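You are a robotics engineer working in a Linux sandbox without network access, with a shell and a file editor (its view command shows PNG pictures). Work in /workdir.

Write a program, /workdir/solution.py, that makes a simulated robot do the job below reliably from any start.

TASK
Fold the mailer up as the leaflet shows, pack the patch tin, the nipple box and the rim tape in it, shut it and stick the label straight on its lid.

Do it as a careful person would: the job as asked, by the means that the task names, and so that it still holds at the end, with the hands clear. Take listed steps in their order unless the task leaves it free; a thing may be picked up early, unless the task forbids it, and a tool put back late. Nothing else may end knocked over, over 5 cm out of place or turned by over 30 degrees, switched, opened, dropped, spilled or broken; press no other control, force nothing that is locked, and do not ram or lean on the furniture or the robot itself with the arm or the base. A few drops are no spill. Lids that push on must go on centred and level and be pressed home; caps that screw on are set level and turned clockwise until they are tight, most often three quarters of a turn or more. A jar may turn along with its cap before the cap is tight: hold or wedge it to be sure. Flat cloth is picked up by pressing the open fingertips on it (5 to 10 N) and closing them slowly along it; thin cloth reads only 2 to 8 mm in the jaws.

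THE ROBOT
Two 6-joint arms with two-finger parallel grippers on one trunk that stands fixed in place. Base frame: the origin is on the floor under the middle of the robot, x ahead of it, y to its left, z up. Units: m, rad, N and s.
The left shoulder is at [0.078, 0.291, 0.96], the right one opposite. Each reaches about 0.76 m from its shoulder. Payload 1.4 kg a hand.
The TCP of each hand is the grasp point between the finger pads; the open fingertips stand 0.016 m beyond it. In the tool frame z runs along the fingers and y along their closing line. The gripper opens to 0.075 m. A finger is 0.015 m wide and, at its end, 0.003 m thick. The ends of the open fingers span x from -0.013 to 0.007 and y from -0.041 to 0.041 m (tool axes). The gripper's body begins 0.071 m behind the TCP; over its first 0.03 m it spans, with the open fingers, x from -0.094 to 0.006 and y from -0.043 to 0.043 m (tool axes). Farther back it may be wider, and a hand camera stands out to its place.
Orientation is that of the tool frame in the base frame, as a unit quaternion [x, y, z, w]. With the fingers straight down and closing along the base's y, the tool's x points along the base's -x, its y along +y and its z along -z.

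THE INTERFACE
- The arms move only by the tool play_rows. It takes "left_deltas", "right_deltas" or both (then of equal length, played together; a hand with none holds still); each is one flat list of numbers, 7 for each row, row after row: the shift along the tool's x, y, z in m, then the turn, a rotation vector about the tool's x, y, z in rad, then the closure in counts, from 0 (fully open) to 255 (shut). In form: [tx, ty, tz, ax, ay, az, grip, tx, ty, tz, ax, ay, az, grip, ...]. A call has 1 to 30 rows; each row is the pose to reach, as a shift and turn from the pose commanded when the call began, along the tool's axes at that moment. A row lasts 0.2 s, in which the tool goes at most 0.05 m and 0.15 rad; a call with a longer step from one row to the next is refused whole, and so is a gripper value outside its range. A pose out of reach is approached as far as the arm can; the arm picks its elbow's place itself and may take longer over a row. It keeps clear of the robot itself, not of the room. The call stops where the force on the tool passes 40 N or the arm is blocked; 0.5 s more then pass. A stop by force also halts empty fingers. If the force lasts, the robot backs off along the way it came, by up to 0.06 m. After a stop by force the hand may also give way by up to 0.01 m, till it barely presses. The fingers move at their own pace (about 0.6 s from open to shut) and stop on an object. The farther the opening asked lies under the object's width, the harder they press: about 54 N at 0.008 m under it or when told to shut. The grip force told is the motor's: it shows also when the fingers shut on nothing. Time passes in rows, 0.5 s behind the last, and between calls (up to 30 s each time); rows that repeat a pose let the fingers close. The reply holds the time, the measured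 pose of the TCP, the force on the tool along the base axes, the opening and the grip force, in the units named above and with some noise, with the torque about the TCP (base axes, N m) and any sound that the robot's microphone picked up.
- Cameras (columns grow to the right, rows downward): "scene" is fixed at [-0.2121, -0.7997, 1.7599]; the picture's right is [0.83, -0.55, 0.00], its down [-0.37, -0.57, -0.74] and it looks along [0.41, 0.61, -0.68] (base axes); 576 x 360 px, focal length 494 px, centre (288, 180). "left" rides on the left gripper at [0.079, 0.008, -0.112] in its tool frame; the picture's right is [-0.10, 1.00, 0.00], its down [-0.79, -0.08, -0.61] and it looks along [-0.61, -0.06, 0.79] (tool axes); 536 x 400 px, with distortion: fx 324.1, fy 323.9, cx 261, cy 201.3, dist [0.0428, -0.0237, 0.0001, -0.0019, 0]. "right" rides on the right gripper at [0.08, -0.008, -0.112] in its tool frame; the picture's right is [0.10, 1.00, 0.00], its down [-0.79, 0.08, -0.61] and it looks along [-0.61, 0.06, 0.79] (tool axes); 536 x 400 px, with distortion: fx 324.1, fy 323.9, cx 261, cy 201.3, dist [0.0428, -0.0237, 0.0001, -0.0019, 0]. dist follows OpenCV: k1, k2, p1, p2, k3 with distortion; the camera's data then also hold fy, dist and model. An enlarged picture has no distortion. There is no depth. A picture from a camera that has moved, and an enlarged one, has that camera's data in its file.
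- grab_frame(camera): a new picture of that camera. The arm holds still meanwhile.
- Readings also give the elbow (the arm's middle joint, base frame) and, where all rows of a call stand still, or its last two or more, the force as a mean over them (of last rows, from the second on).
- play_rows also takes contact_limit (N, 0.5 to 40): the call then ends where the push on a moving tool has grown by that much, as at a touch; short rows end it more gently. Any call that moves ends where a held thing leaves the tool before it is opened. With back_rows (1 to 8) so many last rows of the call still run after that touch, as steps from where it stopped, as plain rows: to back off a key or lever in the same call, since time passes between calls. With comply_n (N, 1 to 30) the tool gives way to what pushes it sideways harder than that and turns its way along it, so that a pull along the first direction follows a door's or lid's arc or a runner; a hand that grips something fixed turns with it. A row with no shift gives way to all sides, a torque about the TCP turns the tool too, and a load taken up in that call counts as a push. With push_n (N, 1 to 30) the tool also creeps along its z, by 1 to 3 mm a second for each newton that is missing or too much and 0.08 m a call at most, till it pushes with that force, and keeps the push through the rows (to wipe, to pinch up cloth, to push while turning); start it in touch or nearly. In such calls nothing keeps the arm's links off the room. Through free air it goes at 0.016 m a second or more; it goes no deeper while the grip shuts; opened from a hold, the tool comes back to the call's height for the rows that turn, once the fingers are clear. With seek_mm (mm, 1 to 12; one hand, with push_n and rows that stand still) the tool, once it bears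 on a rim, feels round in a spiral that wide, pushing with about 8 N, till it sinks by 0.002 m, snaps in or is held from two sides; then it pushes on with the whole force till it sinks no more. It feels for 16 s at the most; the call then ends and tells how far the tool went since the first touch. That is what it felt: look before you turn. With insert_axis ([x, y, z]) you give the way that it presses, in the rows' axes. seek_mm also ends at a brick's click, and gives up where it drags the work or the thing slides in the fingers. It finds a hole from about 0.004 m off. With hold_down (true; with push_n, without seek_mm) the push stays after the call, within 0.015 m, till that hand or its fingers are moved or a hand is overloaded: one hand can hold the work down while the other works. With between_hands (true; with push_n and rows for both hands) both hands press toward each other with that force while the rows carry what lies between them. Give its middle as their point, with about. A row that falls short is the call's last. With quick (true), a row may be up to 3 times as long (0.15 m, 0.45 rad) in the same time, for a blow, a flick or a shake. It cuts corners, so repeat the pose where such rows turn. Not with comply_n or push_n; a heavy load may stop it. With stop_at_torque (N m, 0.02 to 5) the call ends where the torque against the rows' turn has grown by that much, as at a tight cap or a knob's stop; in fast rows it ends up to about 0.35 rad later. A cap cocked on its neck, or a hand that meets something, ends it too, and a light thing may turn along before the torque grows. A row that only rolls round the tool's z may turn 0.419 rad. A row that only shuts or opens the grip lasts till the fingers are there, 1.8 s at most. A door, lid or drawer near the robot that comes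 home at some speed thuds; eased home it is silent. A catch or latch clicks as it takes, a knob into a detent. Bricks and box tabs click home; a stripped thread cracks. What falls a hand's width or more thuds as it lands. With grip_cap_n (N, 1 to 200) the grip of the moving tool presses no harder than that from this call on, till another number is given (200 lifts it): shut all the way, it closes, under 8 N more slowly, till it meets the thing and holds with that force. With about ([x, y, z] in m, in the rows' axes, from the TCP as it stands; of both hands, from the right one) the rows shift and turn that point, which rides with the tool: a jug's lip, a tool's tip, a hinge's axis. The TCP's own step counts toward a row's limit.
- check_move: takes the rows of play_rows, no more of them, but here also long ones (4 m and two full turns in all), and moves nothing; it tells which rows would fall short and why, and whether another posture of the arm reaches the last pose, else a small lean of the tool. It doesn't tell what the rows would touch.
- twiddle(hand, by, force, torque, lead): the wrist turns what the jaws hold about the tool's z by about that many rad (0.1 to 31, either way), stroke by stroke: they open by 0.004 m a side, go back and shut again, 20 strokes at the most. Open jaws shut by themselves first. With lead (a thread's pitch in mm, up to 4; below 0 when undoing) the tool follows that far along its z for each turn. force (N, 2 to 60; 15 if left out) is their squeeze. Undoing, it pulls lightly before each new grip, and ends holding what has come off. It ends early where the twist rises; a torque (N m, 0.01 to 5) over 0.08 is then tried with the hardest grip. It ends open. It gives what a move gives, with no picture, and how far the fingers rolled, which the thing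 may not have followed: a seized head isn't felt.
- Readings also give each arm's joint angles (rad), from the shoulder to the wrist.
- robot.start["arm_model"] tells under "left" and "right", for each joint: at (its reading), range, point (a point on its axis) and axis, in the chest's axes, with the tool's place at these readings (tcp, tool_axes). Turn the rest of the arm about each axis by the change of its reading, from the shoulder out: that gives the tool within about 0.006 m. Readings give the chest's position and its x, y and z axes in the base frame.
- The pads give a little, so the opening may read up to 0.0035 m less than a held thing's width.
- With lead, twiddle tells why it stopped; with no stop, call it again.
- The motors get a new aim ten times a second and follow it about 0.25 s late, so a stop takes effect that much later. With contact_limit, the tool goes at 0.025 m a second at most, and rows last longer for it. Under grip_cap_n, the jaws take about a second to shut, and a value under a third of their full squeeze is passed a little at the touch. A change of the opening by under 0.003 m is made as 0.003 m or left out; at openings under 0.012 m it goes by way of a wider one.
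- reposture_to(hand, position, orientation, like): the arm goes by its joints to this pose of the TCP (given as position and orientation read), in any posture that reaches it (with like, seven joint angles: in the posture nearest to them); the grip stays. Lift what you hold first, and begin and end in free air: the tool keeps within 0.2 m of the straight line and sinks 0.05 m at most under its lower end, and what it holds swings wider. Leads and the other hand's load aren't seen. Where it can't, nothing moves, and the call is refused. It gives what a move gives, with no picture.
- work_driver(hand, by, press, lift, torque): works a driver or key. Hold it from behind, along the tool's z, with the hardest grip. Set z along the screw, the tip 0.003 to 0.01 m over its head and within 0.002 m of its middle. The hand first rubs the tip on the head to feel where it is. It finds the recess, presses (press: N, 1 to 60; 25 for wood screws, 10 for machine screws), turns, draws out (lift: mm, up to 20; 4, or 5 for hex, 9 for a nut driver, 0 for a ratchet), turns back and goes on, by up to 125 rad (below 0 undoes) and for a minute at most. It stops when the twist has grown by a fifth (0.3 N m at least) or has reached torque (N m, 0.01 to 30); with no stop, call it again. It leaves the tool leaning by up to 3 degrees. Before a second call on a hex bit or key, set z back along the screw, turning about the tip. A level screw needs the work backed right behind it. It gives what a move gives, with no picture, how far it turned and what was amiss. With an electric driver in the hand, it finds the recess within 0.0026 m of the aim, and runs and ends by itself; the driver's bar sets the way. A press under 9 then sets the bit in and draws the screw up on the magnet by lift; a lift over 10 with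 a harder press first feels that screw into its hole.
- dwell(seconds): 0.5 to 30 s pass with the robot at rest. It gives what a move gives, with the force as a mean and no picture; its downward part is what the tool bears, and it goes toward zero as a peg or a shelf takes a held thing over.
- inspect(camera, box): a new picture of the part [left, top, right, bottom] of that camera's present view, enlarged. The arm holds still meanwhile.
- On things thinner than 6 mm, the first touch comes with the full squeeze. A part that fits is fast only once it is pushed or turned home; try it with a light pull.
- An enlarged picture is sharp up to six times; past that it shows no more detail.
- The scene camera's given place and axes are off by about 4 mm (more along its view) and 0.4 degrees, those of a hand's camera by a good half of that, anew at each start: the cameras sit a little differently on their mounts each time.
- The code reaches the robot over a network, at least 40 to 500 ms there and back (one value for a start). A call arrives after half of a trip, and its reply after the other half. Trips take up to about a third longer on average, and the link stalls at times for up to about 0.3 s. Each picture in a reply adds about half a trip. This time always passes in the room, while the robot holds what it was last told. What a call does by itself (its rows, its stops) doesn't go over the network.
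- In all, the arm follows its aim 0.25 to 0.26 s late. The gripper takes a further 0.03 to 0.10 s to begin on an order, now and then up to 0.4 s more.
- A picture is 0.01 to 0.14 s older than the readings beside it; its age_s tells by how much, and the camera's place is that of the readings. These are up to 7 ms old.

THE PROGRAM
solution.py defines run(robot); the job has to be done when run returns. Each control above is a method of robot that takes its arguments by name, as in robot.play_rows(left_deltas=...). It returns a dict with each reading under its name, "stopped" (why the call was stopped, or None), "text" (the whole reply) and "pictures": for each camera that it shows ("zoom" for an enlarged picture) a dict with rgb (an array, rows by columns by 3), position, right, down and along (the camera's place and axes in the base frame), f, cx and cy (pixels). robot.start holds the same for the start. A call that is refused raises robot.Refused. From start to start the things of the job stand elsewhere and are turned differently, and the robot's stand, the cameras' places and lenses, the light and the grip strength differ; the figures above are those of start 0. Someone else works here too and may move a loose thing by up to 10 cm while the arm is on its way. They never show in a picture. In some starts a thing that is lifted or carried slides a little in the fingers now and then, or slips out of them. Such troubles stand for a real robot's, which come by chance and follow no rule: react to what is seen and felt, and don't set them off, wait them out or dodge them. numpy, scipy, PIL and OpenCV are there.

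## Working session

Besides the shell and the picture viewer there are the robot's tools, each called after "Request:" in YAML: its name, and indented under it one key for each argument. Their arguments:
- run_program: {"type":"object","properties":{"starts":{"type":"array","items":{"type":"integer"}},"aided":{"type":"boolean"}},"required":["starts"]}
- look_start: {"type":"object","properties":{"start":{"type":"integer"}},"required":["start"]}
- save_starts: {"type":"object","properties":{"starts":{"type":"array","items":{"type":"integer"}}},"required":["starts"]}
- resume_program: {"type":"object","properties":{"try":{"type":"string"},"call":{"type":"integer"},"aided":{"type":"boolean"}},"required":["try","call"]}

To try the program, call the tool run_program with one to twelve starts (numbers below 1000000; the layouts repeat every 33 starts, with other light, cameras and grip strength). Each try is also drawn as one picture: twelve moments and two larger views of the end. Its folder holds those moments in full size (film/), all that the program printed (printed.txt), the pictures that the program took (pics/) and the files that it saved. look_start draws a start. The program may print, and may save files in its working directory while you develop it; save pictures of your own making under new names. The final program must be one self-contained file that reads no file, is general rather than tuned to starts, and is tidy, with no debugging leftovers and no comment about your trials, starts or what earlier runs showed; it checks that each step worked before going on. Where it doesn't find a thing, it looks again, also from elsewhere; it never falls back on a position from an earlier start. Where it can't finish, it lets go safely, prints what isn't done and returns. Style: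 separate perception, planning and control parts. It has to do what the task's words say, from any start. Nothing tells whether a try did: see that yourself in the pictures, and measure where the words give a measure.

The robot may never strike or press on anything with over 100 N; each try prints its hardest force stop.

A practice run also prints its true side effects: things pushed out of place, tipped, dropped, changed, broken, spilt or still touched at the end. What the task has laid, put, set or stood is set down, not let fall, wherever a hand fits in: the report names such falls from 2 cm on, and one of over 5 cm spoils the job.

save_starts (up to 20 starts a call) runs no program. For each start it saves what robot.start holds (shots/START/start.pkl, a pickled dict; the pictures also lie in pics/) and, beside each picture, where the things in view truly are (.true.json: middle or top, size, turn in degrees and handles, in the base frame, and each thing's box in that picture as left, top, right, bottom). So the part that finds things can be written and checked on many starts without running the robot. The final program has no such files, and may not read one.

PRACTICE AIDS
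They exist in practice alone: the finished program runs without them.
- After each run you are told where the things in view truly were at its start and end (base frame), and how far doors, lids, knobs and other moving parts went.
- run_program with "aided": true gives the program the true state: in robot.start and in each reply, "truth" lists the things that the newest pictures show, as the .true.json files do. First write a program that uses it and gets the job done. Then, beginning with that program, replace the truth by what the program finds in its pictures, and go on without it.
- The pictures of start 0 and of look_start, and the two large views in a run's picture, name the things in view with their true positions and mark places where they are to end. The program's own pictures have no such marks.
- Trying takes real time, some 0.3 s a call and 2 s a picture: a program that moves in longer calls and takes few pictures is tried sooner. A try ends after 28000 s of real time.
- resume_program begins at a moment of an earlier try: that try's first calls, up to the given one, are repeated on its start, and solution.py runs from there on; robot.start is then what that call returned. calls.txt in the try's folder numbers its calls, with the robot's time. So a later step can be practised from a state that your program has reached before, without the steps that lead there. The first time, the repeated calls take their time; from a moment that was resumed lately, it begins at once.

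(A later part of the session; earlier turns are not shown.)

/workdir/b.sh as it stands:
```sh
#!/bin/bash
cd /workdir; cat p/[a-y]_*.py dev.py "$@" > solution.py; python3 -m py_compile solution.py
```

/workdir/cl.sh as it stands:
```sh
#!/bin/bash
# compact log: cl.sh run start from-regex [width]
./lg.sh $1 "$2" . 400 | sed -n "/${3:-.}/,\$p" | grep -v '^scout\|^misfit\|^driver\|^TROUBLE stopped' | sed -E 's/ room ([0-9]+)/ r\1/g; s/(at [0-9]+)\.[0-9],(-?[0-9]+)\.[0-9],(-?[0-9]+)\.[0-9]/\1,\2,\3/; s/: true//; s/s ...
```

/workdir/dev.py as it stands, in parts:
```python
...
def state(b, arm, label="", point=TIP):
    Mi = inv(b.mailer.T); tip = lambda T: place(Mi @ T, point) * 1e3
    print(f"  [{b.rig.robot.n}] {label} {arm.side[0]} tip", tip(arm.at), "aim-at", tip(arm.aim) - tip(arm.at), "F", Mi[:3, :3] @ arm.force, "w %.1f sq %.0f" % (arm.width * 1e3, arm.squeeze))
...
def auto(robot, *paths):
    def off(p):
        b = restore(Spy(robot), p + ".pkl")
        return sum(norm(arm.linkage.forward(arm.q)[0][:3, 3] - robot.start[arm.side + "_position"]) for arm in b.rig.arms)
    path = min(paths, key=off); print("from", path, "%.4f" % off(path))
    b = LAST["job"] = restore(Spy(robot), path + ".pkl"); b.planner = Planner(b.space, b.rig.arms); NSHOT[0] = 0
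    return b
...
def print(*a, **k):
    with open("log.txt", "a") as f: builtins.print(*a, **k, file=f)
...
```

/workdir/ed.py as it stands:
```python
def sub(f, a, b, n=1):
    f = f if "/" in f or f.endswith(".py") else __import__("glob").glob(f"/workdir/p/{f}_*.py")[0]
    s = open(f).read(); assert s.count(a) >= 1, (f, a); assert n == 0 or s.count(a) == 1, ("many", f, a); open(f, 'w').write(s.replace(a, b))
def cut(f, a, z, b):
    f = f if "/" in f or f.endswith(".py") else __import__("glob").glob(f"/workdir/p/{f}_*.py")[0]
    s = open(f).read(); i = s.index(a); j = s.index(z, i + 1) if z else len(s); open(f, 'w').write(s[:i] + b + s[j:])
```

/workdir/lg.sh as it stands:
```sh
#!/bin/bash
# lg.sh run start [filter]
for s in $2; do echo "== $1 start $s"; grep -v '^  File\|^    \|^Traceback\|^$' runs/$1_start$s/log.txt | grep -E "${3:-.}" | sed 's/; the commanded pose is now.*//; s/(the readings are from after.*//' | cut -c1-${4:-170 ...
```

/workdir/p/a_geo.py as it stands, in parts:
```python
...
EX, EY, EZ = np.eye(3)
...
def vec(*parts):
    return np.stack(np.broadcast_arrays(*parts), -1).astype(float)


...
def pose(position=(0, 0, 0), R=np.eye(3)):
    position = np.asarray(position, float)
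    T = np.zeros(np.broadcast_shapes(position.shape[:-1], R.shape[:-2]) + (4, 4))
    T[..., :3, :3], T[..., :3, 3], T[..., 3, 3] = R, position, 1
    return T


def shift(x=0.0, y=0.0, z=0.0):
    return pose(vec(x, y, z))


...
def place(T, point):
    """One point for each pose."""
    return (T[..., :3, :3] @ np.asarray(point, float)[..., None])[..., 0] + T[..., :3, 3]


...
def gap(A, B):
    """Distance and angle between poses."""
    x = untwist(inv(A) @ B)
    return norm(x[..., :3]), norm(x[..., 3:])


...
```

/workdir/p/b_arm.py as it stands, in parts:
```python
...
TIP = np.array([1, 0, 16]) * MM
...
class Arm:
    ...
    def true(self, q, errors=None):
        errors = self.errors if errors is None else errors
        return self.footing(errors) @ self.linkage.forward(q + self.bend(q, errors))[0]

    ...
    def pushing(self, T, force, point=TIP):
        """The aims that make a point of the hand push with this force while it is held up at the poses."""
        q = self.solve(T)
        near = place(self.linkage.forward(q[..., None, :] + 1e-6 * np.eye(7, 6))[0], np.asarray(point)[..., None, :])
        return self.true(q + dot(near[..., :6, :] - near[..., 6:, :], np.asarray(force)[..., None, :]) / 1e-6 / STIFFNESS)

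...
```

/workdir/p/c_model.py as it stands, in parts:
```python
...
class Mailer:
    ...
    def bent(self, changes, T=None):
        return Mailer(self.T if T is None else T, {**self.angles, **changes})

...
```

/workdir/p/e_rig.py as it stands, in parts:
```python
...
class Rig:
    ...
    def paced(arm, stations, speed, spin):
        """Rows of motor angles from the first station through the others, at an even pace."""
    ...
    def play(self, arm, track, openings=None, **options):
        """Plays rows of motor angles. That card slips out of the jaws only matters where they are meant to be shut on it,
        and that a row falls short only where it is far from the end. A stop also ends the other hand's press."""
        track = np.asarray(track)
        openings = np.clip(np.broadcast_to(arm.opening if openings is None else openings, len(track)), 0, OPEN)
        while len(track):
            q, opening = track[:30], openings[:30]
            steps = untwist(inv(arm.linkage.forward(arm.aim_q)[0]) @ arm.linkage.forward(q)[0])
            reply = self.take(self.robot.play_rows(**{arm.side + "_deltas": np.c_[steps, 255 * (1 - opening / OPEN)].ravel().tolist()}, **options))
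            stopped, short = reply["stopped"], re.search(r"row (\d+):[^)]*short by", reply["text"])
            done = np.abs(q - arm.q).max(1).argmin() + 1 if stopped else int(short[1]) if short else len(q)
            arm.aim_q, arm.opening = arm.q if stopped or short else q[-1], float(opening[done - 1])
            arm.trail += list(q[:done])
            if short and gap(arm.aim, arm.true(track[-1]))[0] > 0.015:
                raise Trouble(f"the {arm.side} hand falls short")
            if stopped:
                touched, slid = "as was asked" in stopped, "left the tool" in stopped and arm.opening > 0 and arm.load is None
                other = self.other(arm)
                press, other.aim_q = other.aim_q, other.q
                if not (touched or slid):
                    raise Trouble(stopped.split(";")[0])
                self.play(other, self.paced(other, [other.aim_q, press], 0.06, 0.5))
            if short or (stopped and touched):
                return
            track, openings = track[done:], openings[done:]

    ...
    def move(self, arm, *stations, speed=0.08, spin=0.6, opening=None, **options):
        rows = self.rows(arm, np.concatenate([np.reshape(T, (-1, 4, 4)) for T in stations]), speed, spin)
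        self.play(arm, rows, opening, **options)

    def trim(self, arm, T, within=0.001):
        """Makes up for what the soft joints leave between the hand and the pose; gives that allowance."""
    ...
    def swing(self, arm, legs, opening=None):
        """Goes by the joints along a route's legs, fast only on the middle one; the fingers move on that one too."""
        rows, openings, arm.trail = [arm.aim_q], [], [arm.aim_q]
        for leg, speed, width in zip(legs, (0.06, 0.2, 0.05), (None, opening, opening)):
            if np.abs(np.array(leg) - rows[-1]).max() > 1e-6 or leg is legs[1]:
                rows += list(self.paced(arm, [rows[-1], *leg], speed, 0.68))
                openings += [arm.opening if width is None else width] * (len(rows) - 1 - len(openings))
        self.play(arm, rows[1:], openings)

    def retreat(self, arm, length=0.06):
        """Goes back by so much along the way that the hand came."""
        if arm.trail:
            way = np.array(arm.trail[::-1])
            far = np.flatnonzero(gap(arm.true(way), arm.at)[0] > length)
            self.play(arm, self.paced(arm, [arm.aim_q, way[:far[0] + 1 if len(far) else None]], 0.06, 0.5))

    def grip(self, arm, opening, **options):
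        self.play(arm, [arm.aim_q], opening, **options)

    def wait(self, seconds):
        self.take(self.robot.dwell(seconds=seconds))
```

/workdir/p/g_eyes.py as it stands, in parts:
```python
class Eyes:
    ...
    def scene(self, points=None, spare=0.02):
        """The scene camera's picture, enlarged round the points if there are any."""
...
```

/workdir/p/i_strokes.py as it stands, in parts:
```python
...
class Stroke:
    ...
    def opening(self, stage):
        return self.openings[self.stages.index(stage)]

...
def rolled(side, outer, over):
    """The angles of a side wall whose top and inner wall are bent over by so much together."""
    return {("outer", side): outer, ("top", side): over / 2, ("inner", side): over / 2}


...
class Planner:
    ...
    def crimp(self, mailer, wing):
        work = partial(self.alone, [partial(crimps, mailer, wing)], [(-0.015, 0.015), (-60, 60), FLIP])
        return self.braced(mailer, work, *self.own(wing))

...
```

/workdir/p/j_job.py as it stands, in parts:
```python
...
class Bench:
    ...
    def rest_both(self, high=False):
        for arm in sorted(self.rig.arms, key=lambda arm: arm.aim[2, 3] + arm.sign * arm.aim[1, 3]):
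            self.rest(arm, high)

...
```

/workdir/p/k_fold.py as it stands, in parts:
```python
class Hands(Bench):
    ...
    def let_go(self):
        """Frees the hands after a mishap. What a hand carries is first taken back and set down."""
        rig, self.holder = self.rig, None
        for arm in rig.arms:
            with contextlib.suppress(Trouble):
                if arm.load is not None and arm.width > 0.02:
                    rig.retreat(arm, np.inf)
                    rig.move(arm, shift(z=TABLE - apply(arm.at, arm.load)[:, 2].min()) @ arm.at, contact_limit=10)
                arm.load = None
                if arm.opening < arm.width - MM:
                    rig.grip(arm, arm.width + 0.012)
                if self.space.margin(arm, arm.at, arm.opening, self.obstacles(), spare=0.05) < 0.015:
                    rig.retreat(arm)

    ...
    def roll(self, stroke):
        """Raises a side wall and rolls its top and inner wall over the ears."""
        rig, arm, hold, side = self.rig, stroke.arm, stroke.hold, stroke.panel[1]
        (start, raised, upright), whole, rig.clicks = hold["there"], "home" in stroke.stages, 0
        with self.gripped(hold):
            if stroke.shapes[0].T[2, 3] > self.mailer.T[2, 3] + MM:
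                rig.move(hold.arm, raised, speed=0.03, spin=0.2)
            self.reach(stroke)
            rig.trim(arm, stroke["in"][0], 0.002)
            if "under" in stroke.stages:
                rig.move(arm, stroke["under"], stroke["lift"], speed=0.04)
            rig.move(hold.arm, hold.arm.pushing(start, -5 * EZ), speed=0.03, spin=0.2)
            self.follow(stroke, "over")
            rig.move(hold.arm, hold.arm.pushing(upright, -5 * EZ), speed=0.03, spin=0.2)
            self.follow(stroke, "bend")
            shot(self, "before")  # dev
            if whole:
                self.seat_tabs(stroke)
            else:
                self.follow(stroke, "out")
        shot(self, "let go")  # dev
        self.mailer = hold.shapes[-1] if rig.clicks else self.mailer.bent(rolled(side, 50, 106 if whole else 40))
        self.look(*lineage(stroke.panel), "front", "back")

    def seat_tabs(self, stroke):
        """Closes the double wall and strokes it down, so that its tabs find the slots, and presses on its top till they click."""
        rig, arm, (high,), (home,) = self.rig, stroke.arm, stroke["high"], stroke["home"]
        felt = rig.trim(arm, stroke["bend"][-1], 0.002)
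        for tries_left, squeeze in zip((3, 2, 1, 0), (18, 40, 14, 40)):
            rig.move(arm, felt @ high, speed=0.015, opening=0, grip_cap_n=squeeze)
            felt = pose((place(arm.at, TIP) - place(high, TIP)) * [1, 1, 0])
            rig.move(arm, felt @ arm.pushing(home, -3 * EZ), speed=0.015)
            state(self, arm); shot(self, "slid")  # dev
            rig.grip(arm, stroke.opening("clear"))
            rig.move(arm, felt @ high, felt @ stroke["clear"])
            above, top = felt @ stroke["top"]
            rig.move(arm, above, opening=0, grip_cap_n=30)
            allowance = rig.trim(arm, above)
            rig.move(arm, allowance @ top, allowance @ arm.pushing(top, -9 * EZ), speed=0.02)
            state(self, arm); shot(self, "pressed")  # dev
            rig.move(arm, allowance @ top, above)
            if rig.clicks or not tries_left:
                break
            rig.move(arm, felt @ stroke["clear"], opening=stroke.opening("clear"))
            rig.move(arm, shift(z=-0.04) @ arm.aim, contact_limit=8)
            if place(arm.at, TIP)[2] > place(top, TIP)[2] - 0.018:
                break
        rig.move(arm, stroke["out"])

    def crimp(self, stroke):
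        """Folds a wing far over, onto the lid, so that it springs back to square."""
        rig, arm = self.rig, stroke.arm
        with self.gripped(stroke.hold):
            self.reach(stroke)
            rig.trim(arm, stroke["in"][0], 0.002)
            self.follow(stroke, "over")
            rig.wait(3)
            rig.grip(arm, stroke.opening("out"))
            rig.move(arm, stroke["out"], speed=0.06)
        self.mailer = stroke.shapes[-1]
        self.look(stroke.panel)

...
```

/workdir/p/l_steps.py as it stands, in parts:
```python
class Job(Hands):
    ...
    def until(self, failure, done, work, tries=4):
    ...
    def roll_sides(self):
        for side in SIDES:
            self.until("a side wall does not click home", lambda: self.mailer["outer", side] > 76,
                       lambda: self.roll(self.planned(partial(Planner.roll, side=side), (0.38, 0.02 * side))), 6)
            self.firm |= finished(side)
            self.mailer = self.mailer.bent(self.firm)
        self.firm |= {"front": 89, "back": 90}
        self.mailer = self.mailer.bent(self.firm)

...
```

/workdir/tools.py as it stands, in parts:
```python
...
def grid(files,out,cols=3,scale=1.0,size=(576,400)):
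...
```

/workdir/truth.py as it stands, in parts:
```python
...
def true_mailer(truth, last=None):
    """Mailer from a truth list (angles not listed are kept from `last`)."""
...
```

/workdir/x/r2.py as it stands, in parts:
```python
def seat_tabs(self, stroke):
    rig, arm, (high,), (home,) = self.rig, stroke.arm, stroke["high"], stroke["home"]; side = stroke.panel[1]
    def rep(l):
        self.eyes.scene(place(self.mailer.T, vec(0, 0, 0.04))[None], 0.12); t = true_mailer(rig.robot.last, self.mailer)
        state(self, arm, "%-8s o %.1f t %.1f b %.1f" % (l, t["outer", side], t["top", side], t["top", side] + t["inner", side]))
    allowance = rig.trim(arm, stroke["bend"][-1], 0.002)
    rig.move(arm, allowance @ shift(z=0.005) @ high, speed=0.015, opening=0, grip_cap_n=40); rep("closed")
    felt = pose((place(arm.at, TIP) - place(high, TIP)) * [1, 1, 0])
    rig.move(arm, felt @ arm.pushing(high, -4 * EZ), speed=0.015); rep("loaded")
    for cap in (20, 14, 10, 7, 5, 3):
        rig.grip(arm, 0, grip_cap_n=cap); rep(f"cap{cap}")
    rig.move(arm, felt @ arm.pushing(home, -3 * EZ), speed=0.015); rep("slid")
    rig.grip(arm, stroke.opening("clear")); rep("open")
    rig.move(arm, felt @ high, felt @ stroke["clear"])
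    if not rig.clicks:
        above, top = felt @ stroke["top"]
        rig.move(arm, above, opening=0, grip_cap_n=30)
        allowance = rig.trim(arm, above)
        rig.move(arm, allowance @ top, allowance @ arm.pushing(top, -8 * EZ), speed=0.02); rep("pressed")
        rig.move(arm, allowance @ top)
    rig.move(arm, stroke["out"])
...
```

```bash
cd /workdir && cat ed.py && cat > /tmp/e1.py <<'EOF'
from ed import *
cut('k', '    def seat_tabs(self, stroke):', '    def crimp(self, stroke):', '''    def seat_tabs(self, stroke):
        """Closes the double wall and strokes it down, so that its tabs find the slots, and presses on its top till they click."""
        rig, arm, (high,), (home,) = self.rig, stroke.arm, stroke["high"], stroke["home"]
        felt = rig.trim(arm, stroke["bend"][-1], 0.002)
        for tries_left in (2, 1, 0):
            rows = rig.rows(arm, felt @ high, 0.015)
            rig.play(arm, rows, np.linspace(arm.opening, 0.021, len(rows) + 1)[1:], grip_cap_n=200)
            rig.play(arm, [arm.aim_q] * 6, np.linspace(0.0175, 0, 6))
            rep(self, stroke, "closed")  # dev
            felt = pose((place(arm.at, TIP) - place(high, TIP)) * [1, 1, 0])
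            rig.move(arm, felt @ arm.pushing(home, -3 * EZ), speed=0.015)
            rep(self, stroke, "slid")  # dev
            rig.grip(arm, stroke.opening("clear"))
            rig.move(arm, felt @ high, felt @ stroke["clear"])
            above, top = felt @ stroke["top"]
            rig.move(arm, above, opening=0, grip_cap_n=30)
            allowance = rig.trim(arm, above)
            rep(self, stroke, "above")  # dev
            rig.move(arm, allowance @ top, allowance @ arm.pushing(top, -9 * EZ), speed=0.02)
            rep(self, stroke, "pressed")  # dev
            rig.move(arm, allowance @ top, above)
            if rig.clicks or not tries_left:
                break
            rig.move(arm, felt @ stroke["clear"], opening=stroke.opening("clear"))
            rig.move(arm, felt @ high, contact_limit=8)
            if gap(arm.aim, felt @ high)[0] > 0.008:
                break
        rig.move(arm, stroke["out"])

''')
sub('k', '''        rig, self.holder = self.rig, None
        for arm in rig.arms:
            with''', '''        rig, holder, self.holder = self.rig, self.holder, None
        for arm in sorted(rig.arms, key=lambda arm: arm is holder):
            with''')
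sub('e', '''            arm.trail += list(q[:done])
''', '''            arm.trail += list(q[:done]) if arm.trail else []
''')
sub('e', '''        self.play(arm, rows[1:], openings)

    def retreat(self, arm, length=0.06):
        """Goes back by so much along the way that the hand came."""
        if arm.trail:
            way = np.array(arm.trail[::-1])
            far = np.flatnonzero(gap(arm.true(way), arm.at)[0] > length)
            self.play(arm, self.paced(arm, [arm.aim_q, way[:far[0] + 1 if len(far) else None]], 0.06, 0.5))
''', '''        self.play(arm, rows[1:], openings)
        if arm.load is None:
            arm.trail = []

    def retreat(self, arm, length=0.07):
        """Goes back by so much: the way it came if the hand is on a route or carries something, or else along its fingers."""
        if not arm.trail:
            return self.move(arm, arm.at, arm.at @ shift(z=-length), speed=0.05)
        way, arm.trail = np.array(arm.trail[::-1]), []
        far = np.flatnonzero(gap(arm.true(way), arm.at)[0] > length)
        self.play(arm, self.paced(arm, [arm.aim_q, way[:far[0] + 1 if len(far) else None]], 0.06, 0.5))
''')
EOF
PYTHONPATH=/workdir python3 /tmp/e1.py; cat >> dev.py <<'EOF'
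def rep(b, stroke, l):
    if b.rig.robot.last:
        side = stroke.panel[1]; b.eyes.scene(place(b.mailer.T, vec(0, 0, 0.04))[None], 0.12); t = true_mailer(b.rig.robot.last, b.mailer)
        l = "%-8s o %.1f t %.1f b %.1f" % (l, t["outer", side], t["top", side], t["top", side] + t["inner", side])
    state(b, stroke.arm, l)
EOF
grep -n "trail" p/*.py; for s in 5 9 14; do echo "#### $s"; ./cl.sh 089 $s '== roll_sides' 190 | tail -22; done
```

```text
def sub(f, a, b, n=1):
    f = f if "/" in f or f.endswith(".py") else __import__("glob").glob(f"/workdir/p/{f}_*.py")[0]
    s = open(f).read(); assert s.count(a) >= 1, (f, a); assert n == 0 or s.count(a) == 1, ("many", f, a); open(f, 'w').write(s.replace(a, b))
def cut(f, a, z, b):
    f = f if "/" in f or f.endswith(".py") else __import__("glob").glob(f"/workdir/p/{f}_*.py")[0]
    s = open(f).read(); i = s.index(a); j = s.index(z, i + 1) if z else len(s); open(f, 'w').write(s[:i] + b + s[j:])
p/b_arm.py:99:        self.trail = []
p/e_rig.py:49:            arm.trail += list(q[:done]) if arm.trail else []
p/e_rig.py:103:        rows, openings, arm.trail = [arm.aim_q], [], [arm.aim_q]
p/e_rig.py:110:            arm.trail = []
p/e_rig.py:114:        if not arm.trail:
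p/e_rig.py:116:        way, arm.trail = np.array(arm.trail[::-1]), []
#### 5
 [478] r tip [ 79.6 -12.6 20.9] aim-at [ 2.2 -4.7 -7.9] F [ 1.8 -3.3 19.9] w 19.2 sq 16
 [479] slid front=88 feR=90 beR=90 oR=90 tR=77 iR=92 feL=82 beL=85 at 374,-5,0 
 [483] r tip [ 79.1 -13.1 75.5] aim-at [ 6.6 -14.3 -11.5] F [ 1.1 -2.3 21.4] w 0.0 sq 0
 [484] pressed feR=88 beR=87 oR=50 tR=57 iR=61 feL=82 beL=85 at 374,-5,0 
 [487] row 2 (right hand): the force on the tool changed by as much as was asked; the commanded pose now lies on the row's line,as far along as the tool got
 [493] let go feR=84 beR=83 tR=57 iR=50 feL=82 beL=80 at 376,-6,1 
[501] t=938 s44: at 375,0,2 front=89 back=87 feR=80 beR=79 oR=51 tR=55 iR=53 feL=87 beL=85 0.71 
roll right iR [0.014,24,0.326] r10 | left beL [0.782,38,-0.685] r16 
 [522] before front=86 feR=89 beR=89 oR=88 tR=81 iR=73 feL=82 beL=85 at 374,-4,0 
 [524] r tip [ 80.8 -14.3 18.3] aim-at [ 1.4 -4.9 -5.3] F [ 1.3 -2.7 11.3] w 14.1 sq 12
 [525] slid front=86 feR=90 beR=90 oR=90 tR=69 iR=107 feL=82 beL=84 at 376,-4,1 
 [530] r tip [ 79.6 -15.4 74.6] aim-at [ 6.2 -12.5 -10.7] F [ 0. -2.4 22.9] w 0.0 sq 2
 [531] pressed feR=90 beR=90 oR=90 tR=70 iR=107 feL=82 beL=84 at 375,-4,1 
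 [535] TEXT heard: click,click
 [536] row 2 (right hand): F 43 N 
 [536] STOP l tip [-89.9 35.2 48.3] aim-at [ -6. -12.3 -13.6] F [-0.1 0.2 -0.1] w 2.4 sq 31
 [536] STOP r tip [ 83.6 -14.1 44.7] aim-at [ -3.1 0.1 -15.1] F [ 2.7 -6.2 12.8] w 9.0 sq 37
 [537] STOP front=87 feR=90 beR=90 oR=90 tR=81 iR=99 feL=82 beL=85 at 376,-3,1 
 [543] TEXT the left forearm leant on something,up to 4 N
 [545] TEXT heard: thud
s.print(name,end=" ")
<run_path>.Trouble: the mailer is lost from sight
#### 9
roll right iR [0.01,26,0.191] r9 | left front [0.048,45,0.904] r5 
 [643] before front=91 back=82 feR=90 beR=89 oR=89 tR=76 iR=77 feL=84 beL=82 at 398,23,-12 
 [645] r tip [82.8 -8.5 21.6] aim-at [ 2.7 -4.7 -9. ] F [ 3.5 -4.8 20.9] w 15.4 sq 14
 [646] slid front=91 back=82 feR=90 beR=92 oR=90 tR=72 iR=101 feL=84 beL=82 at 398,23,-12 
 [650] r tip [71.1 -9.7 74.5] aim-at [ 21.1 -12.3 -11.4] F [-1.1 -2.8 16.3] w 0.0 sq 31
 [651] pressed front=91 feR=88 beR=105 wR=10 oR=59 tR=51 iR=64 feL=84 beL=82 at 398,23,-12 
 [654] row 2 (right hand): the force on the tool changed by as much as was asked; the commanded pose now lies on the row's line,as far along as the tool got
 [660] let go front=91 feR=87 beR=79 wR=10 oR=47 tR=57 iR=59 feL=84 beL=82 at 399,23,-12 
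[668] t=1361 s58: at 396,25,-12 front=90 back=83 feR=88 beR=79 wR=10 oR=48 tR=59 iR=58 feL=85 beL=83 0.63 
roll right iR [0.009,30,0.657] r7 | left beL [0.775,38,-0.116] r16 
 [691] before front=91 feR=89 beR=89 oR=88 tR=74 iR=78 feL=84 beL=83 at 396,26,-12 
 [694] r tip [82.5 -9.2 22.2] aim-at [ 2.2 -5.5 -9.5] F [ 3.6 -3.5 15.9] w 13.4 sq 11
 [695] slid front=91 feR=90 beR=90 oR=90 tR=70 iR=106 feL=84 beL=82 at 398,24,-11 
 [701] r tip [ 79.9 -11.4 73.9] aim-at [ 13.6 -13.5 -11.9] F [-0. -0.7 19. ] w 0.0 sq 34
 [702] pressed feR=90 beR=90 wR=12 oR=90 tR=69 iR=109 feL=84 beL=82 at 398,25,-11 
 [707] row 3 (right hand): F 44 N 
 [707] STOP l tip [-90.7 36.6 49.4] aim-at [ -1.7 -17.9 -17.6] F [-0.1 -0.4 -0.1] w 2.2 sq 32
 [707] STOP r tip [83.1 -7.6 46.7] aim-at [ -1.9 -2.1 -16.7] F [ 3.2 -4.7 13.9] w 8.6 sq 37
 [708] STOP front=91 feR=90 beR=90 oR=90 tR=73 iR=107 feL=84 beL=82 at 399,26,-11 
 [714] row 12 (right hand): the held thing left the tool
s.print(name,end=" ")
<run_path>.Trouble: the mailer is lost from sight
#### 14
 [491] pressed feR=90 beR=90 oR=90 tR=70 iR=109 feL=84 beL=86 at 371,-12,3 
 [496] row 4 (right hand): F 45 N 
 [496] TEXT heard: click,click
 [496] STOP l tip [-89.3 32.8 46.6] aim-at [ -4.4 -10.5 -11.9] F [-1.3 0. 1. ] w 2.3 sq 30
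 [496] STOP r tip [ 84.3 -19.4 39.8] aim-at [ -1.5 0.2 -10.5] F [ 2.2 -4.9 15.6] w 9.0 sq 38
 [497] STOP front=87 feR=90 beR=90 oR=90 tR=81 iR=99 feL=84 beL=87 at 372,-11,3 
 [503] row 5 (right hand): the held thing left the tool
[517] t=1077 s43: at 393,-141,20 front=91 back=90 flap=4 feR=27 beR=47 oR=61 tR=94 iR=94 feL=87 beL=77 0.61 WRONG tR=81 feR=90 oR=90 beR=90
roll right iR [0.009,28,0.298] r8 | left beL [0.776,35,-0.212] r14 
 [536] before front=88 feR=90 beR=90 oR=90 tR=81 iR=98 feL=83 beL=77 at 400,-139,21 
 [538] r tip [82.3 -8.2 20.5] aim-at [-1.3 -9. -8.1] F [-0.4 -6.4 22.8] w 9.4 sq 20
 [539] slid front=88 feR=90 beR=90 oR=90 tR=82 iR=99 feL=83 beL=78 at 399,-138,20 
 [543] r tip [ 78.6 -11.4 74.8] aim-at [ -1.5 -21.9 -12.9] F [ 0.9 -3.4 22.2] w 0.0 sq 33
 [544] pressed feR=90 beR=90 oR=90 tR=94 iR=86 feL=83 beL=78 at 399,-138,21 
 [549] row 2 (right hand): F 47 N 
 [549] STOP l tip [-91.7 39.6 50.5] aim-at [ -6.7 -8.8 -14.5] F [0.8 0.7 0.7] w 2.3 sq 31
 [549] STOP r tip [82.9 -8.9 41. ] aim-at [ 0.4 -0.4 -11.3] F [-0.5 -7.9 15.4] w 9.0 sq 38
 [550] STOP front=88 feR=90 beR=90 oR=90 tR=95 iR=86 feL=83 beL=78 at 401,-138,21 
 [556] row 6 (right hand): the held thing left the tool
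 [562] TEXT heard: thud
s.print(name,end=" ")
<run_path>.Trouble: the mailer is lost from sight
```

```bash
cd /workdir && sed -n '/^class Fit/,$p' p/f_see.py | sed -n '1,190p'
```

```text
class Fit:
    """Fits the mailer's pose and angles, and small errors of the cameras, to the edges in the views."""

    def __init__(self, guess, views, doubt, reaches=(6, 4, 3, 2, 1.5, 1.2, 1.2), cameras=None):
        count = 3 + len(CREASES)
        prior = 1 / np.concatenate([doubt] + [view.doubt for view in views]) ** 2
        x = np.zeros(len(prior))
        if cameras is not None:
            x[count:] = cameras
        for reach in reaches:
            mailer = moved(guess, x[:count])
            J, miss, weight, soft, panel = (np.concatenate(part) for part in zip(*[
                self.rows(mailer, view, x, count + 6 * i, reach) for i, view in enumerate(views)]))
            step = np.zeros(len(x))
            for _ in range(3):
                trust = weight / (1 + ((miss - J @ step) / soft) ** 2) ** 2
                self.information = (J.T * trust) @ J
                step = np.linalg.solve(self.information + np.diag(prior), J.T @ (trust * miss) - prior * x)
            x += step
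        self.mailer, self.cameras = moved(guess, x[:count]), x[count:].reshape(-1, 6)
        self.doubt = np.sqrt(np.diag(np.linalg.inv(self.information + np.diag(prior))))[:count]
        good = (weight > 0) & (np.abs(miss - J @ step) < 1.5 * soft)
        self.expected, self.found = (np.bincount(panel[which], minlength=len(PANELS)) for which in (slice(None), good))

    @staticmethod
    def rows(mailer, view, x, column, reach):
        T = view.T @ twist(x[column:column + 6])
        edges = Edges(mailer, view, T)
        P = edges.P
        miss, weight = edges.match(view, np.maximum(reach * edges.scale, 1.5))
        pull = np.stack([dot(view.project(P + 1e-5 * way, T) - edges.pixels, edges.normal) for way in np.eye(3)], 1) / 1e-5
        J = np.zeros((len(P), len(x)))
        J[:, :2], J[:, 2] = pull[:, :2], np.cross(P - mailer.T[:3, 3], pull)[:, 2]
        levers = np.cross(edges.frames[1:, :3, 2], P[:, None] - edges.frames[1:, :3, 3])
        J[:, 3:3 + len(CREASES)] = dot(levers, pull[:, None]) * TURNS_WITH[edges.panel]
        J[:, column:column + 6] = -np.c_[pull @ T[:3, :3], np.cross(P - T[:3, 3], pull) @ T[:3, :3]]
        noise = np.hypot(0.5, 0.6 * edges.scale)
        return J, miss, weight / noise ** 2, np.maximum(0.6, 0.55 * reach * edges.scale), edges.panel


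def doubts(shift_by=1e-6, turn_by=1e-4, fold_by=1e-4, folds=None):
    """Standard doubt of the mailer's place (m), heading and angles (degrees), in the order that Fit takes."""
    return np.r_[shift_by, shift_by, np.radians([turn_by] + [(folds or {}).get(name, fold_by) for name in CREASES])]


def likeliest_place(guess, views, span, swing):
    """The mailer at the place within this span (m) and swing (degrees) where blurred views bear its edges out best."""
    steps = np.arange(-span, span + 0.001, 0.008)
    x, y, angle = grid(steps, steps, np.arange(-swing, swing + 1, 3.0))
    places, total = shift(x, y) @ guess.T @ turn(EZ, angle), 0
    for view in views:
        edges = Edges(guess, view, view.T)
        some = np.flatnonzero(edges.cut)[::4]
        if len(some):
            soft = cv2.GaussianBlur(view.tan, (0, 0), 3 * np.median(edges.scale))
            pixels, step = view.project(apply(places @ inv(guess.T), edges.P[some])), 4 * (edges.normal * edges.scale[:, None])[some]
            within, beyond = sample(soft, pixels - step), sample(soft, pixels + step)
            total = total + (np.clip((within - beyond) / (np.maximum(within, beyond).clip(0) + 25), 0, 0.3) * view.shows(pixels)).sum(1)
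    return guess.bent({}, places[np.argmax(total)])


class Track:
    """Finds the mailer's place in the views. `firm` gives the angles of the creases that are locked in place."""

    def __init__(self, guess, views, firm):
        guess = guess.bent(firm)
        self.views, self.firm, self.doubt = views, firm, doubts(0.005, 2, 3, dict.fromkeys(firm, 0.5))
        self.fit = max((self.fitted(start) for start in (guess, likeliest_place(guess, views, 0.024, 9))), key=self.worth)
        if self.share(PANELS) < 0.5:
            self.fit = max(self.fit, self.fitted(likeliest_place(guess, views, 0.12, 45)), key=self.worth)

    def shape(self, worked):
        """The mailer with all its angles; `worked` are the creases whose angles were guessed only roughly."""
        for name in CREASES:
            if kind(name) != "top" and name not in self.firm and (name in worked or self.share([name]) < 0.45):
                self.scan(name, 0.5 if name in worked else 2.5)
        return self.fit.mailer.bent({name: np.clip(self.fit.mailer[name], *self.limits(name)) for name in CREASES} | self.firm)

    @staticmethod
    def limits(name):
        return -24 * (PANELS[name].parent != "base"), 92 if name == "lid" else 130

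    def fitted(self, mailer):
        return Fit(mailer, self.views, self.doubt, (7, 5, 3, 2, 1.5, 1.2))

    def score(self, mailer, slack):
        return sum(Edges(mailer, view, view.T @ twist(error)).score(view, slack) for view, error in zip(self.views, self.fit.cameras))

    def worth(self, fit):
        return sum(Edges(fit.mailer, view, view.T @ twist(error)).score(view, 0.0015) for view, error in zip(self.views, fit.cameras))

    def share(self, names):
        """How much of these panels' edges was found where it should be."""
        index = [list(PANELS).index(name) for name in names]
        return (self.fit.found[index].sum() + 5) / (self.fit.expected[index].sum() + 5)

    def scan(self, name, lead):
        """Tries a crease at all angles, and takes another one if that is better by the lead."""
        mailer, creases = self.fit.mailer, [name] + [("top", name[1])] * (kind(name) == "inner")
        angles = np.arange(-12, 100, 2.0) if len(creases) > 1 else np.arange(*self.limits(name), 4.0)
        shapes = [mailer.bent(dict.fromkeys(creases, angle)) for angle in angles]
        scores = np.array([self.score(shape, 0.003) for shape in shapes]) - 0.02 * np.abs(angles - mailer[name])
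        for index in np.argsort(-scores)[:2]:
            if abs(angles[index] - self.fit.mailer[name]) > 3:
                other = self.fitted(shapes[index])
                if self.worth(other) > self.worth(self.fit) + lead + 0.02 * (abs(angles[index] - mailer[name]) - abs(self.fit.mailer[name] - mailer[name])):
                    self.fit = other


def sight_blank(view, blank, rough):
    """A camera's pose in the flat blank's frame and the root of that measurement's weight, or None."""
    view.doubt = np.r_[[0.02] * 3, [0.06] * 3]
    leads = grid((-0.05, 0, 0.05), (-0.05, 0, 0.05)).T if rough else [(0, 0)]
    fits = [Fit(blank, [view], doubts(), (20, 14, 9, 6, 4, 2.5, 1.5, 1.2), np.r_[0, 0, 0, lead, 0]) for lead in leads]
    fit = max(fits, key=lambda fit: fit.found.sum())
    if fit.found.sum() < max(60, 0.5 * fit.expected.sum()):
        return None
    spread = 2 * np.linalg.inv(fit.information[-6:, -6:] + np.eye(6)) + np.diag([0.0003 ** 2] * 3 + [0.0012 ** 2] * 3)
    return inv(blank.T) @ view.T @ twist(fit.cameras[0]), np.linalg.cholesky(np.linalg.inv(spread)).T


# The corners of the open fingers that stand out most in a hand's own picture (tool frame).
TIP_CORNERS = np.array([[5.7, 38.75, 15.5], [5.7, -38.75, 15.5]]) * MM


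def sight_fingertips(view, mount):
    """Pixels of the open fingertips; nan where one does not stand out from its background."""
    tips = []
    for guess in view.project(TIP_CORNERS, mount):
        pixels = guess + np.stack(np.meshgrid(np.arange(-22, 22, 0.25), np.arange(-22, 30, 0.25)), -1)
        light = cv2.GaussianBlur(sample(view.rgb.max(2).astype(np.float32), pixels), (0, 0), 2)
        dark, bright = np.percentile(light[-20:], 10), np.percentile(light[:100], 30)
        _, labels = cv2.connectedComponents((light < (dark + bright) / 2).astype(np.uint8))
        finger = pixels[labels == np.bincount(labels[-1], labels[-1] > 0).argmax()]
        top = finger[finger[:, 1] < finger[:, 1].min() + 3]
        sharp = bright > 2 * dark + 15 and np.ptp(top[:, 0]) < 9 and top[:, 1].min() > guess[1] - 20
        tips.append([top[:, 0].mean(), top[:, 1].min()] if sharp else [np.nan, np.nan])
    return np.array(tips)


def find_blank(view):
    """The rough pose of the flat blank in a wide view."""
    cell, low = 0.006, np.array([-0.15, -0.75])
    points = vec(*np.meshgrid(low[0] + cell * np.arange(220), low[1] + cell * np.arange(250), indexing="ij"), TABLE + CARD)
    pixels = view.project(points)
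    r, g, b = np.moveaxis(sample(view.rgb, pixels).astype(np.float32) + 8, -1, 0)
    known = view.shows(pixels) & (np.maximum(r, g) > 70)
    warmth = (r - b) / r
    split = np.mean(np.percentile(warmth[known], (30, 93)))
    card = (np.clip((warmth - split) / 0.06, -1, 1) * known).astype(np.float32)
    cells = vec(*np.meshgrid(*[cell * np.arange(-57, 58)] * 2, indexing="ij"), 0)
    blank = np.any([inside(panel.shape, apply(inv(panel.flat), cells)[..., [0, 2]]) for panel in PANELS.values()], 0).astype(np.uint8)
    ring = cv2.dilate(blank, np.ones((7, 7))) - blank
    pattern = (blank / blank.sum() - ring / ring.sum()).astype(np.float32)
    found = []
    for angle in np.arange(0, 360, 3.0):
        fit = cv2.matchTemplate(card, cv2.warpAffine(pattern, cv2.getRotationMatrix2D((57, 57), angle, 1), (115, 115)), cv2.TM_CCORR)
        _, score, _, (j, i) = cv2.minMaxLoc(fit)
        found.append((score, shift(*(low + cell * np.array([i + 57, j + 57])), TABLE + CARD / 2) @ turn(EZ, angle)))
    return max(found, key=lambda pair: pair[0])[1]


def adjust(arms, sightings, fingertips, blank):
    """Fits the arms' errors and the blank's place to the sightings of the blank and of the fingertips."""
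    n = len(ERROR_MEAN)

    def placed(x):
        return shift(*x[:2]) @ blank @ turn(EZ, np.degrees(x[2]))

    def misses(x):
        out = [x[-3:] / 0.05]
        for i, arm in enumerate(arms):
            errors = x[i * n:(i + 1) * n]
            out.append((errors - arm.usual_errors()) / ERROR_SPREAD)
            if sightings[arm]:
                views, seen, weights = zip(*sightings[arm])
                cameras = arm.camera(np.array([view.q for view in views]), errors)
                out.append((np.array(weights) @ untwist(inv(placed(x[-3:]) @ np.array(seen)) @ cameras)[..., None]).ravel())
                tips = views[0].project(TIP_CORNERS, arm.mount @ twist(errors[6:12]))
                out.append(np.nan_to_num(tips - fingertips[arm]).ravel() / 0.6)
        return np.concatenate(out)

    x, left_over = settle(misses, np.r_[arms[0].errors, arms[1].errors, 0, 0, 0], 3.0)
    for i, arm in enumerate(arms):
        arm.errors = x[i * n:(i + 1) * n]
    MISFIT[0] = np.sqrt(np.mean(left_over ** 2))  # dev
    return placed(x[-3:])
```

```bash
cd /workdir && cat > /tmp/e1.py <<'EOF'
from ed import *
sub('k', '''        (start, raised, upright), whole, rig.clicks = hold["there"], "home" in stroke.stages, 0
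''', '''        (start, raised, upright), whole = hold["there"], "home" in stroke.stages
        sprung_back = self.mailer.bent(rolled(side, 50, 106 if whole else 40))
''')
sub('k', '''            if whole:
                self.seat_tabs(stroke)
''', '''            if whole:
                self.mailer = hold.shapes[-1]
                self.seat_tabs(stroke)
''')
sub('k', '''        self.mailer = hold.shapes[-1] if rig.clicks else self.mailer.bent(rolled(side, 50, 106 if whole else 40))
''', '''        if not rig.clicks:
            self.mailer = sprung_back
''')
sub('l', '''            self.until("a side wall does not click home", lambda: self.mailer["outer", side] > 76,
''', '''            self.rig.clicks = 0
            self.until("a side wall does not click home", lambda: self.rig.clicks and self.mailer["outer", side] > 76,
''')
EOF
PYTHONPATH=/workdir python3 /tmp/e1.py; cat > x/r3.py <<'EOF'

@guarded
def run(robot):
    b = auto(robot, "089_start8/s35", "089_start12/s29", "079_start4/s28"); b.rig.wait(0.5)
    for arm in b.rig.arms: arm.trail = []
    b.rest_both()
    b.roll_sides()
EOF
./b.sh x/r3.py
```

```text
(no output)
```

Request:
resume_program:
  try: "089_start8"
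  call: 387
  aided: true

```text
start 8: the program ran to its end; ended at 887 s after 102 calls; force stops 0; side effects: none; picture: runs/092_start8/film.png
truly, at the start (base frame, m): mailer middle [0.453, 0.05, 0.731], turned -59.0 degrees; patch tin middle [0.491, -0.254, 0.742], turned 45.0 degrees; mailer inside top [0.456, 0.052, 0.733], turned -59.0 degrees; nipple box middle [0.54, -0.307, 0.742], turned 36.0 degrees; rim tape middle [0.586, -0.365, 0.742], turned 41.0 degrees; label middle [0.488, 0.43, 0.805], turned -74.0 degrees; mailer left front ear middle [0.318, 0.098, 0.731], turned to -0.0 degrees (shut 90.0, open 0.0); mailer left outer wall middle [0.389, 0.158, 0.731], turned to -0.0 degrees (shut 90.0, open 0.0); mailer left wall top middle [0.369, 0.192, 0.731], turned to 0.0 degrees (shut 90.0, open 0.0); mailer right front ear middle [0.43, -0.091, 0.731], turned to -0.0 degrees (shut 90.0, open 0.0); mailer left inner wall middle [0.349, 0.226, 0.731], turned to 0.0 degrees (shut 90.0, open 0.0); mailer front wall middle [0.373, 0.003, 0.731], turned to 0.0 degrees (shut 90.0, open 0.0); mailer left back ear middle [0.475, 0.192, 0.731], turned to 0.0 degrees (shut 90.0, open 0.0); mailer right outer wall middle [0.516, -0.057, 0.731], turned to -0.0 degrees (shut 90.0, open 0.0); mailer right wall top middle [0.537, -0.092, 0.731], turned to 0.0 degrees (shut 90.0, open 0.0); mailer right inner wall middle [0.557, -0.125, 0.731], turned to 0.0 degrees (shut 90.0, open 0.0)
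truly, at the end (base frame, m): mailer middle [0.379, 0.046, 0.731], turned -86.0 degrees; patch tin middle [0.491, -0.254, 0.742], turned 45.0 degrees; mailer inside top [0.383, 0.046, 0.733], turned -86.0 degrees; nipple box middle [0.54, -0.307, 0.742], turned 36.0 degrees; rim tape middle [0.586, -0.365, 0.742], turned 41.0 degrees; label middle [0.488, 0.43, 0.805], turned -74.0 degrees; mailer right lid wing middle [0.445, -0.054, 0.859], turned to -0.6 degrees (shut 90.0, open 0.0); mailer right wall top middle [0.385, -0.039, 0.805], turned to 90.1 degrees (shut 90.0, open 0.0); mailer tuck flap middle [0.439, 0.05, 0.947], turned to 0.0 degrees (shut 90.0, open 0.0); mailer right outer wall middle [0.385, -0.042, 0.768], turned to 89.6 degrees (shut 90.0, open 0.0); mailer right inner wall middle [0.385, -0.035, 0.769], turned to 89.3 degrees (shut 90.0, open 0.0); mailer left lid wing middle [0.43, 0.154, 0.859], turned to 0.1 degrees (shut 90.0, open 0.0); mailer left wall top middle [0.373, 0.131, 0.804], turned to 91.7 degrees (shut 90.0, open 0.0); mailer lid middle [0.437, 0.05, 0.859], turned to -0.2 degrees (shut 90.0, open 0.0); mailer right back ear middle [0.417, -0.037, 0.767], turned to 89.5 degrees (shut 90.0, open 0.0); mailer left front ear middle [0.341, 0.128, 0.767], turned to 89.5 degrees (shut 90.0, open 0.0)
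truly, parts that move: mailer left front ear turns from 90 (shut) to 0 (open) degrees: -0 at the start, -42.5 to 145.8 on the way, 89.5 at the end; mailer left outer wall turns from 90 (shut) to 0 (open) degrees: -0 at the start, -0.1 to 90.3 on the way, 89.6 at the end; mailer left wall top turns from 90 (shut) to 0 (open) degrees: 0 at the start, -0.3 to 98.3 on the way, 91.7 at the end; mailer right front ear turns from 90 (shut) to 0 (open) degrees: -0 at the start, -42.5 to 144.2 on the way, 89.5 at the end; mailer left inner wall turns from 90 (shut) to 0 (open) degrees: 0 at the start, -0.1 to 103.2 on the way, 87.7 at the end; mailer front wall turns from 90 (shut) to 0 (open) degrees: 0 at the start, 0 to 151.9 on the way, 89.2 at the end; mailer left back ear turns from 90 (shut) to 0 (open) degrees: 0 at the start, -20.2 to 144.4 on the way, 89.5 at the end; mailer right outer wall turns from 90 (shut) to 0 (open) degrees: -0 at the start, -0.3 to 93.5 on the way, 89.6 at the end
real 251 s, cpu 24 s
```

```bash
cd /workdir; ./cl.sh 092 8 . 170
```

```text
== 092 start 8
from 089_start8/s35 0.0005
roll right iR [0.01,26,0.744] r10 | left beL [0.764,38,-0.072] r16 
 [410] before front=90 back=90 feR=90 beR=90 oR=90 tR=99 iR=55 feL=81 beL=84 at 374,48,1 
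 [416] closed o 89.8 t 77.2 b 180.2 r tip [ 84.2 -14.5 28.5] aim-at [ 4.4 -0.3 -0.3] F [-0.8 -0.3 -0.5] w 8.6 sq 51
 [418] slid o 90.1 t 78.6 b 180.3 r tip [ 85.3 -15.9 22.8] aim-at [ 2.8 -4.3 -10.5] F [ 2.3 -4.4 28.4] w 8.6 sq 51
 [420] TEXT heard: click,click
 [422] above o 89.7 t 80.2 b 179.3 r tip [ 81.6 -15. 90.4] aim-at [-0.1 0.3 -0. ] F [0.3 0.2 0.1] w 0.0 sq 0
 [424] pressed o 90.0 t 89.4 b 179.4 r tip [ 83.6 -16.2 73.6] aim-at [ 12. -14.3 -11.1] F [-0.9 -1.6 17.2] w 0.0 sq 0
 [430] let go feR=90 oR=90 tR=90 iR=90 feL=81 beL=81 at 378,43,4 
[437] t=814 s3: at 376,42,3 front=90 back=92 feR=92 beR=40 oR=88 tR=72 iR=74 feL=85 beL=87 0.69 WRONG tR=90 iR=90 beR=90
roll left iL [-0.015,-24,-0.25] r10 | right oR [0.001,45,0.067] r15 at 376,42,3 
 [463] before feR=90 beR=90 oR=90 tR=91 iR=90 feL=89 beL=89 oL=89 tL=98 iL=53 at 380,35,3 
 [468] closed o 89.8 t 77.1 b 180.3 l tip [-87.4 -17.5 27.9] aim-at [-3.9 -2.4 -0.1] F [ 2. 1.3 -1.7] w 8.8 sq 35
 [470] slid o 90.1 t 79.0 b 180.3 l tip [-88.9 -19.7 20.9] aim-at [-1.3 -3.4 -7.8] F [-2. -7.3 31. ] w 8.8 sq 36
 [473] TEXT heard: click,click
 [474] above o 89.7 t 80.2 b 179.3 l tip [-84.4 -17.9 90. ] aim-at [-0.3 0.3 0.2] F [-2.5 -2.3 -0.4] w 13.6 sq 0
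 [476] pressed o 90.3 t 92.7 b 180.4 l tip [-85.8 -19.7 74.1] aim-at [-10.1 -14.2 -9.1] F [-0.4 -3.1 20.6] w 0.0 sq 40
 [482] let go feR=90 beR=90 oR=90 tR=90 iR=89 feL=90 tL=92 iL=88 at 379,45,4 
[489] t=886 s6: at 376,43,4 front=90 back=91 lid=-3 feL=82 beL=88 oL=90 tL=70 iL=72 0.65 WRONG tL=92 feL=90
```

```bash
cd /workdir && ls runs/0*/s*_laid.view; cat off.py sv.py; grep -n "LABEL\|THIRD" p/c_model.py; sed -n '/^def label_place/,/^$/p' p/c_model.py; sed -n '/^def labellings/,/^def grips/p' p/i_strokes.py
```

```text
runs/079_start10/s87_laid.view
runs/089_start1/s113_laid.view
runs/089_start11/s107_laid.view
runs/089_start11/s109_laid.view
runs/089_start11/s111_laid.view
runs/089_start11/s113_laid.view
runs/089_start3/s161_laid.view
runs/089_start3/s163_laid.view
runs/089_start6/s91_laid.view
runs/089_start7/s99_laid.view
import glob, pickle, sys, time, json
for f in sorted(glob.glob("/workdir/p/[a-y]_*.py")): exec(open(f).read())
np.set_printoptions(precision=3, suppress=True, linewidth=200)
class Dummy:
    def __init__(s, n=3): s.start = pickle.load(open(f'/workdir/shots/{n}/start.pkl', 'rb')); s.n = 0
exec(open('/workdir/dev.py').read()); del print; np.set_printoptions(precision=3)
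import tools
def pic(p): return View(tools.load(p))
def truth_of(n):
    out={}
    for c in ('scene','left','right'):
        d=json.load(open(f'/workdir/shots/{n}/pics/000_{c}.true.json'))
        for t in (d if isinstance(d,list) else d['things']): out[t['name']]=t
    return list(out.values())
import sys,glob,os
from tools import *
run=sorted(glob.glob('runs/*'),key=lambda p:int(os.path.basename(p).split('_')[0]))[-1] if len(sys.argv)<2 or sys.argv[1]=='-' else sys.argv[1]
pats=sys.argv[2].split(',') if len(sys.argv)>2 else ['s*.png']
fs=[f for p in pats for f in sorted(glob.glob(run+'/'+p))]
fs=[f for f in fs if '/000_' not in f]
cols=int(sys.argv[3]) if len(sys.argv)>3 else 3
w=int(sys.argv[4]) if len(sys.argv)>4 else 480
grid(fs,'v/a.png',cols=cols,size=(w,int(w*0.66))); print(run,len(fs))
162:LABEL = np.array([100, 92]) * MM
163:THIRD = LABEL / 3
168:    return shift(side * THIRD[0] / 2) @ turn(EY, -side * roll) @ shift(0, -THIRD[1] / 2) @ turn(EX, -tilt)
def label_place(mailer):
    """Where the label belongs on the shut lid."""
    return mailer.T @ shift(0.012, 0, PANELS["back"].length + CARD / 2)
def labellings(mailer, label, side, way, across, deep, tilt, roll, laid_tilt, laid_roll, flip):
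    """The jaws take a corner of the label that stands out over the feeder's lip, coming from its front turned by `way` to
    its side, and peel it off across its width. They lay it on the lid, far edge first, and keep the corner raised."""
    back = vec(side * sind(way), -cosd(way), 0)
    R = axes(-back, np.where(flip < 0, -1, 1)[..., None] * np.cross(back, EZ))
    grip, goal = pose(vec(side * (THIRD[0] - across), deep - THIRD[1], 0) - R @ TIP, R), label_place(mailer)
    depth = np.minimum(across / sind(way).clip(0.01), deep / cosd(way).clip(0.01))
    strokes = Strokes([None], 0.6 * (0.014 - depth).clip(0) + 0.00005 * (tilt + roll + laid_roll) + 0.00015 * laid_tilt)
    T = label @ bent_corner(side, roll, tilt) @ grip
    under = place(inv(label) @ T, TIP)[:, 2] - 0.02 * cosd(tilt) * cosd(roll)
    strokes.cost = strokes.cost + (under + 0.004).clip(0)
    strokes.add("in", pose(0.03 * back @ label[:3, :3].T) @ T, 0.04, mailer)
    for opening in (0.04, 0.02, 0.0):
        strokes.add("take", T, opening, mailer)
    for share, rise in ((0.5, 0.001), (1, 0.003), (1, 0.04), (1, 0.08)):
        strokes.add("peel", shift(z=rise) @ label @ bent_corner(side, roll + share * (32 - roll).clip(0), tilt) @ grip, 0.0, mailer)
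    for rows, rise in ((2, 0.05), (2, 0.012), (2, 0), (1, 0), (0, 0)):
        corner = bent_corner(side, laid_roll, laid_tilt)
        far = rows * vec(-side * THIRD[0], THIRD[1], 0)
        T = shift(z=rise) @ goal @ pose(far - place(pose(R=corner[:, :3, :3]), far)) @ corner @ grip
        strokes.add("above" if rise else "lay", T, 0.0, mailer)
    strokes.add("open", T, 0.008, mailer)
    strokes.add("out", T @ shift(z=-0.035), 0.008, mailer)
    return strokes


def taps(mailer, label, spots, opening, way, slant, flip):
    """Both fingertips come down on the label on the lid, either side of each of these spots on it."""
    strokes = Strokes(["lid", "flap", "front", "back"] + [(part, side) for part in ("wing", "top", "inner", "outer") for side in SIDES], np.abs(slant) * 0.0002)
    for x, y in spots:
        T = label @ shift(x, y) @ turn(EZ, way) @ turn(EX, 90) @ prod(0, 0, 90, 0, 0, slant, flip)
        strokes.add("in", shift(z=0.02) @ T, opening, mailer)
        strokes.add("down", T, opening, mailer)
    return strokes


def grips(mailer, wall, shapes, z, slant, flip):
```

```bash
cd /workdir && python3 - <<'EOF'
import glob
from tools import *
fs=sorted(glob.glob('runs/0*/s*_laid.view'))
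fs=[f.replace('.view','.png') for f in fs]
del fs[4]
print(fs)
grid(fs,'v/a.png',cols=3,size=(536,400))
EOF
```

```text
['runs/079_start10/s87_laid.png', 'runs/089_start1/s113_laid.png', 'runs/089_start11/s107_laid.png', 'runs/089_start11/s109_laid.png', 'runs/089_start11/s113_laid.png', 'runs/089_start3/s161_laid.png', 'runs/089_start3/s163_laid.png', 'runs/089_start6/s91_laid.png', 'runs/089_start7/s99_laid.png']
```

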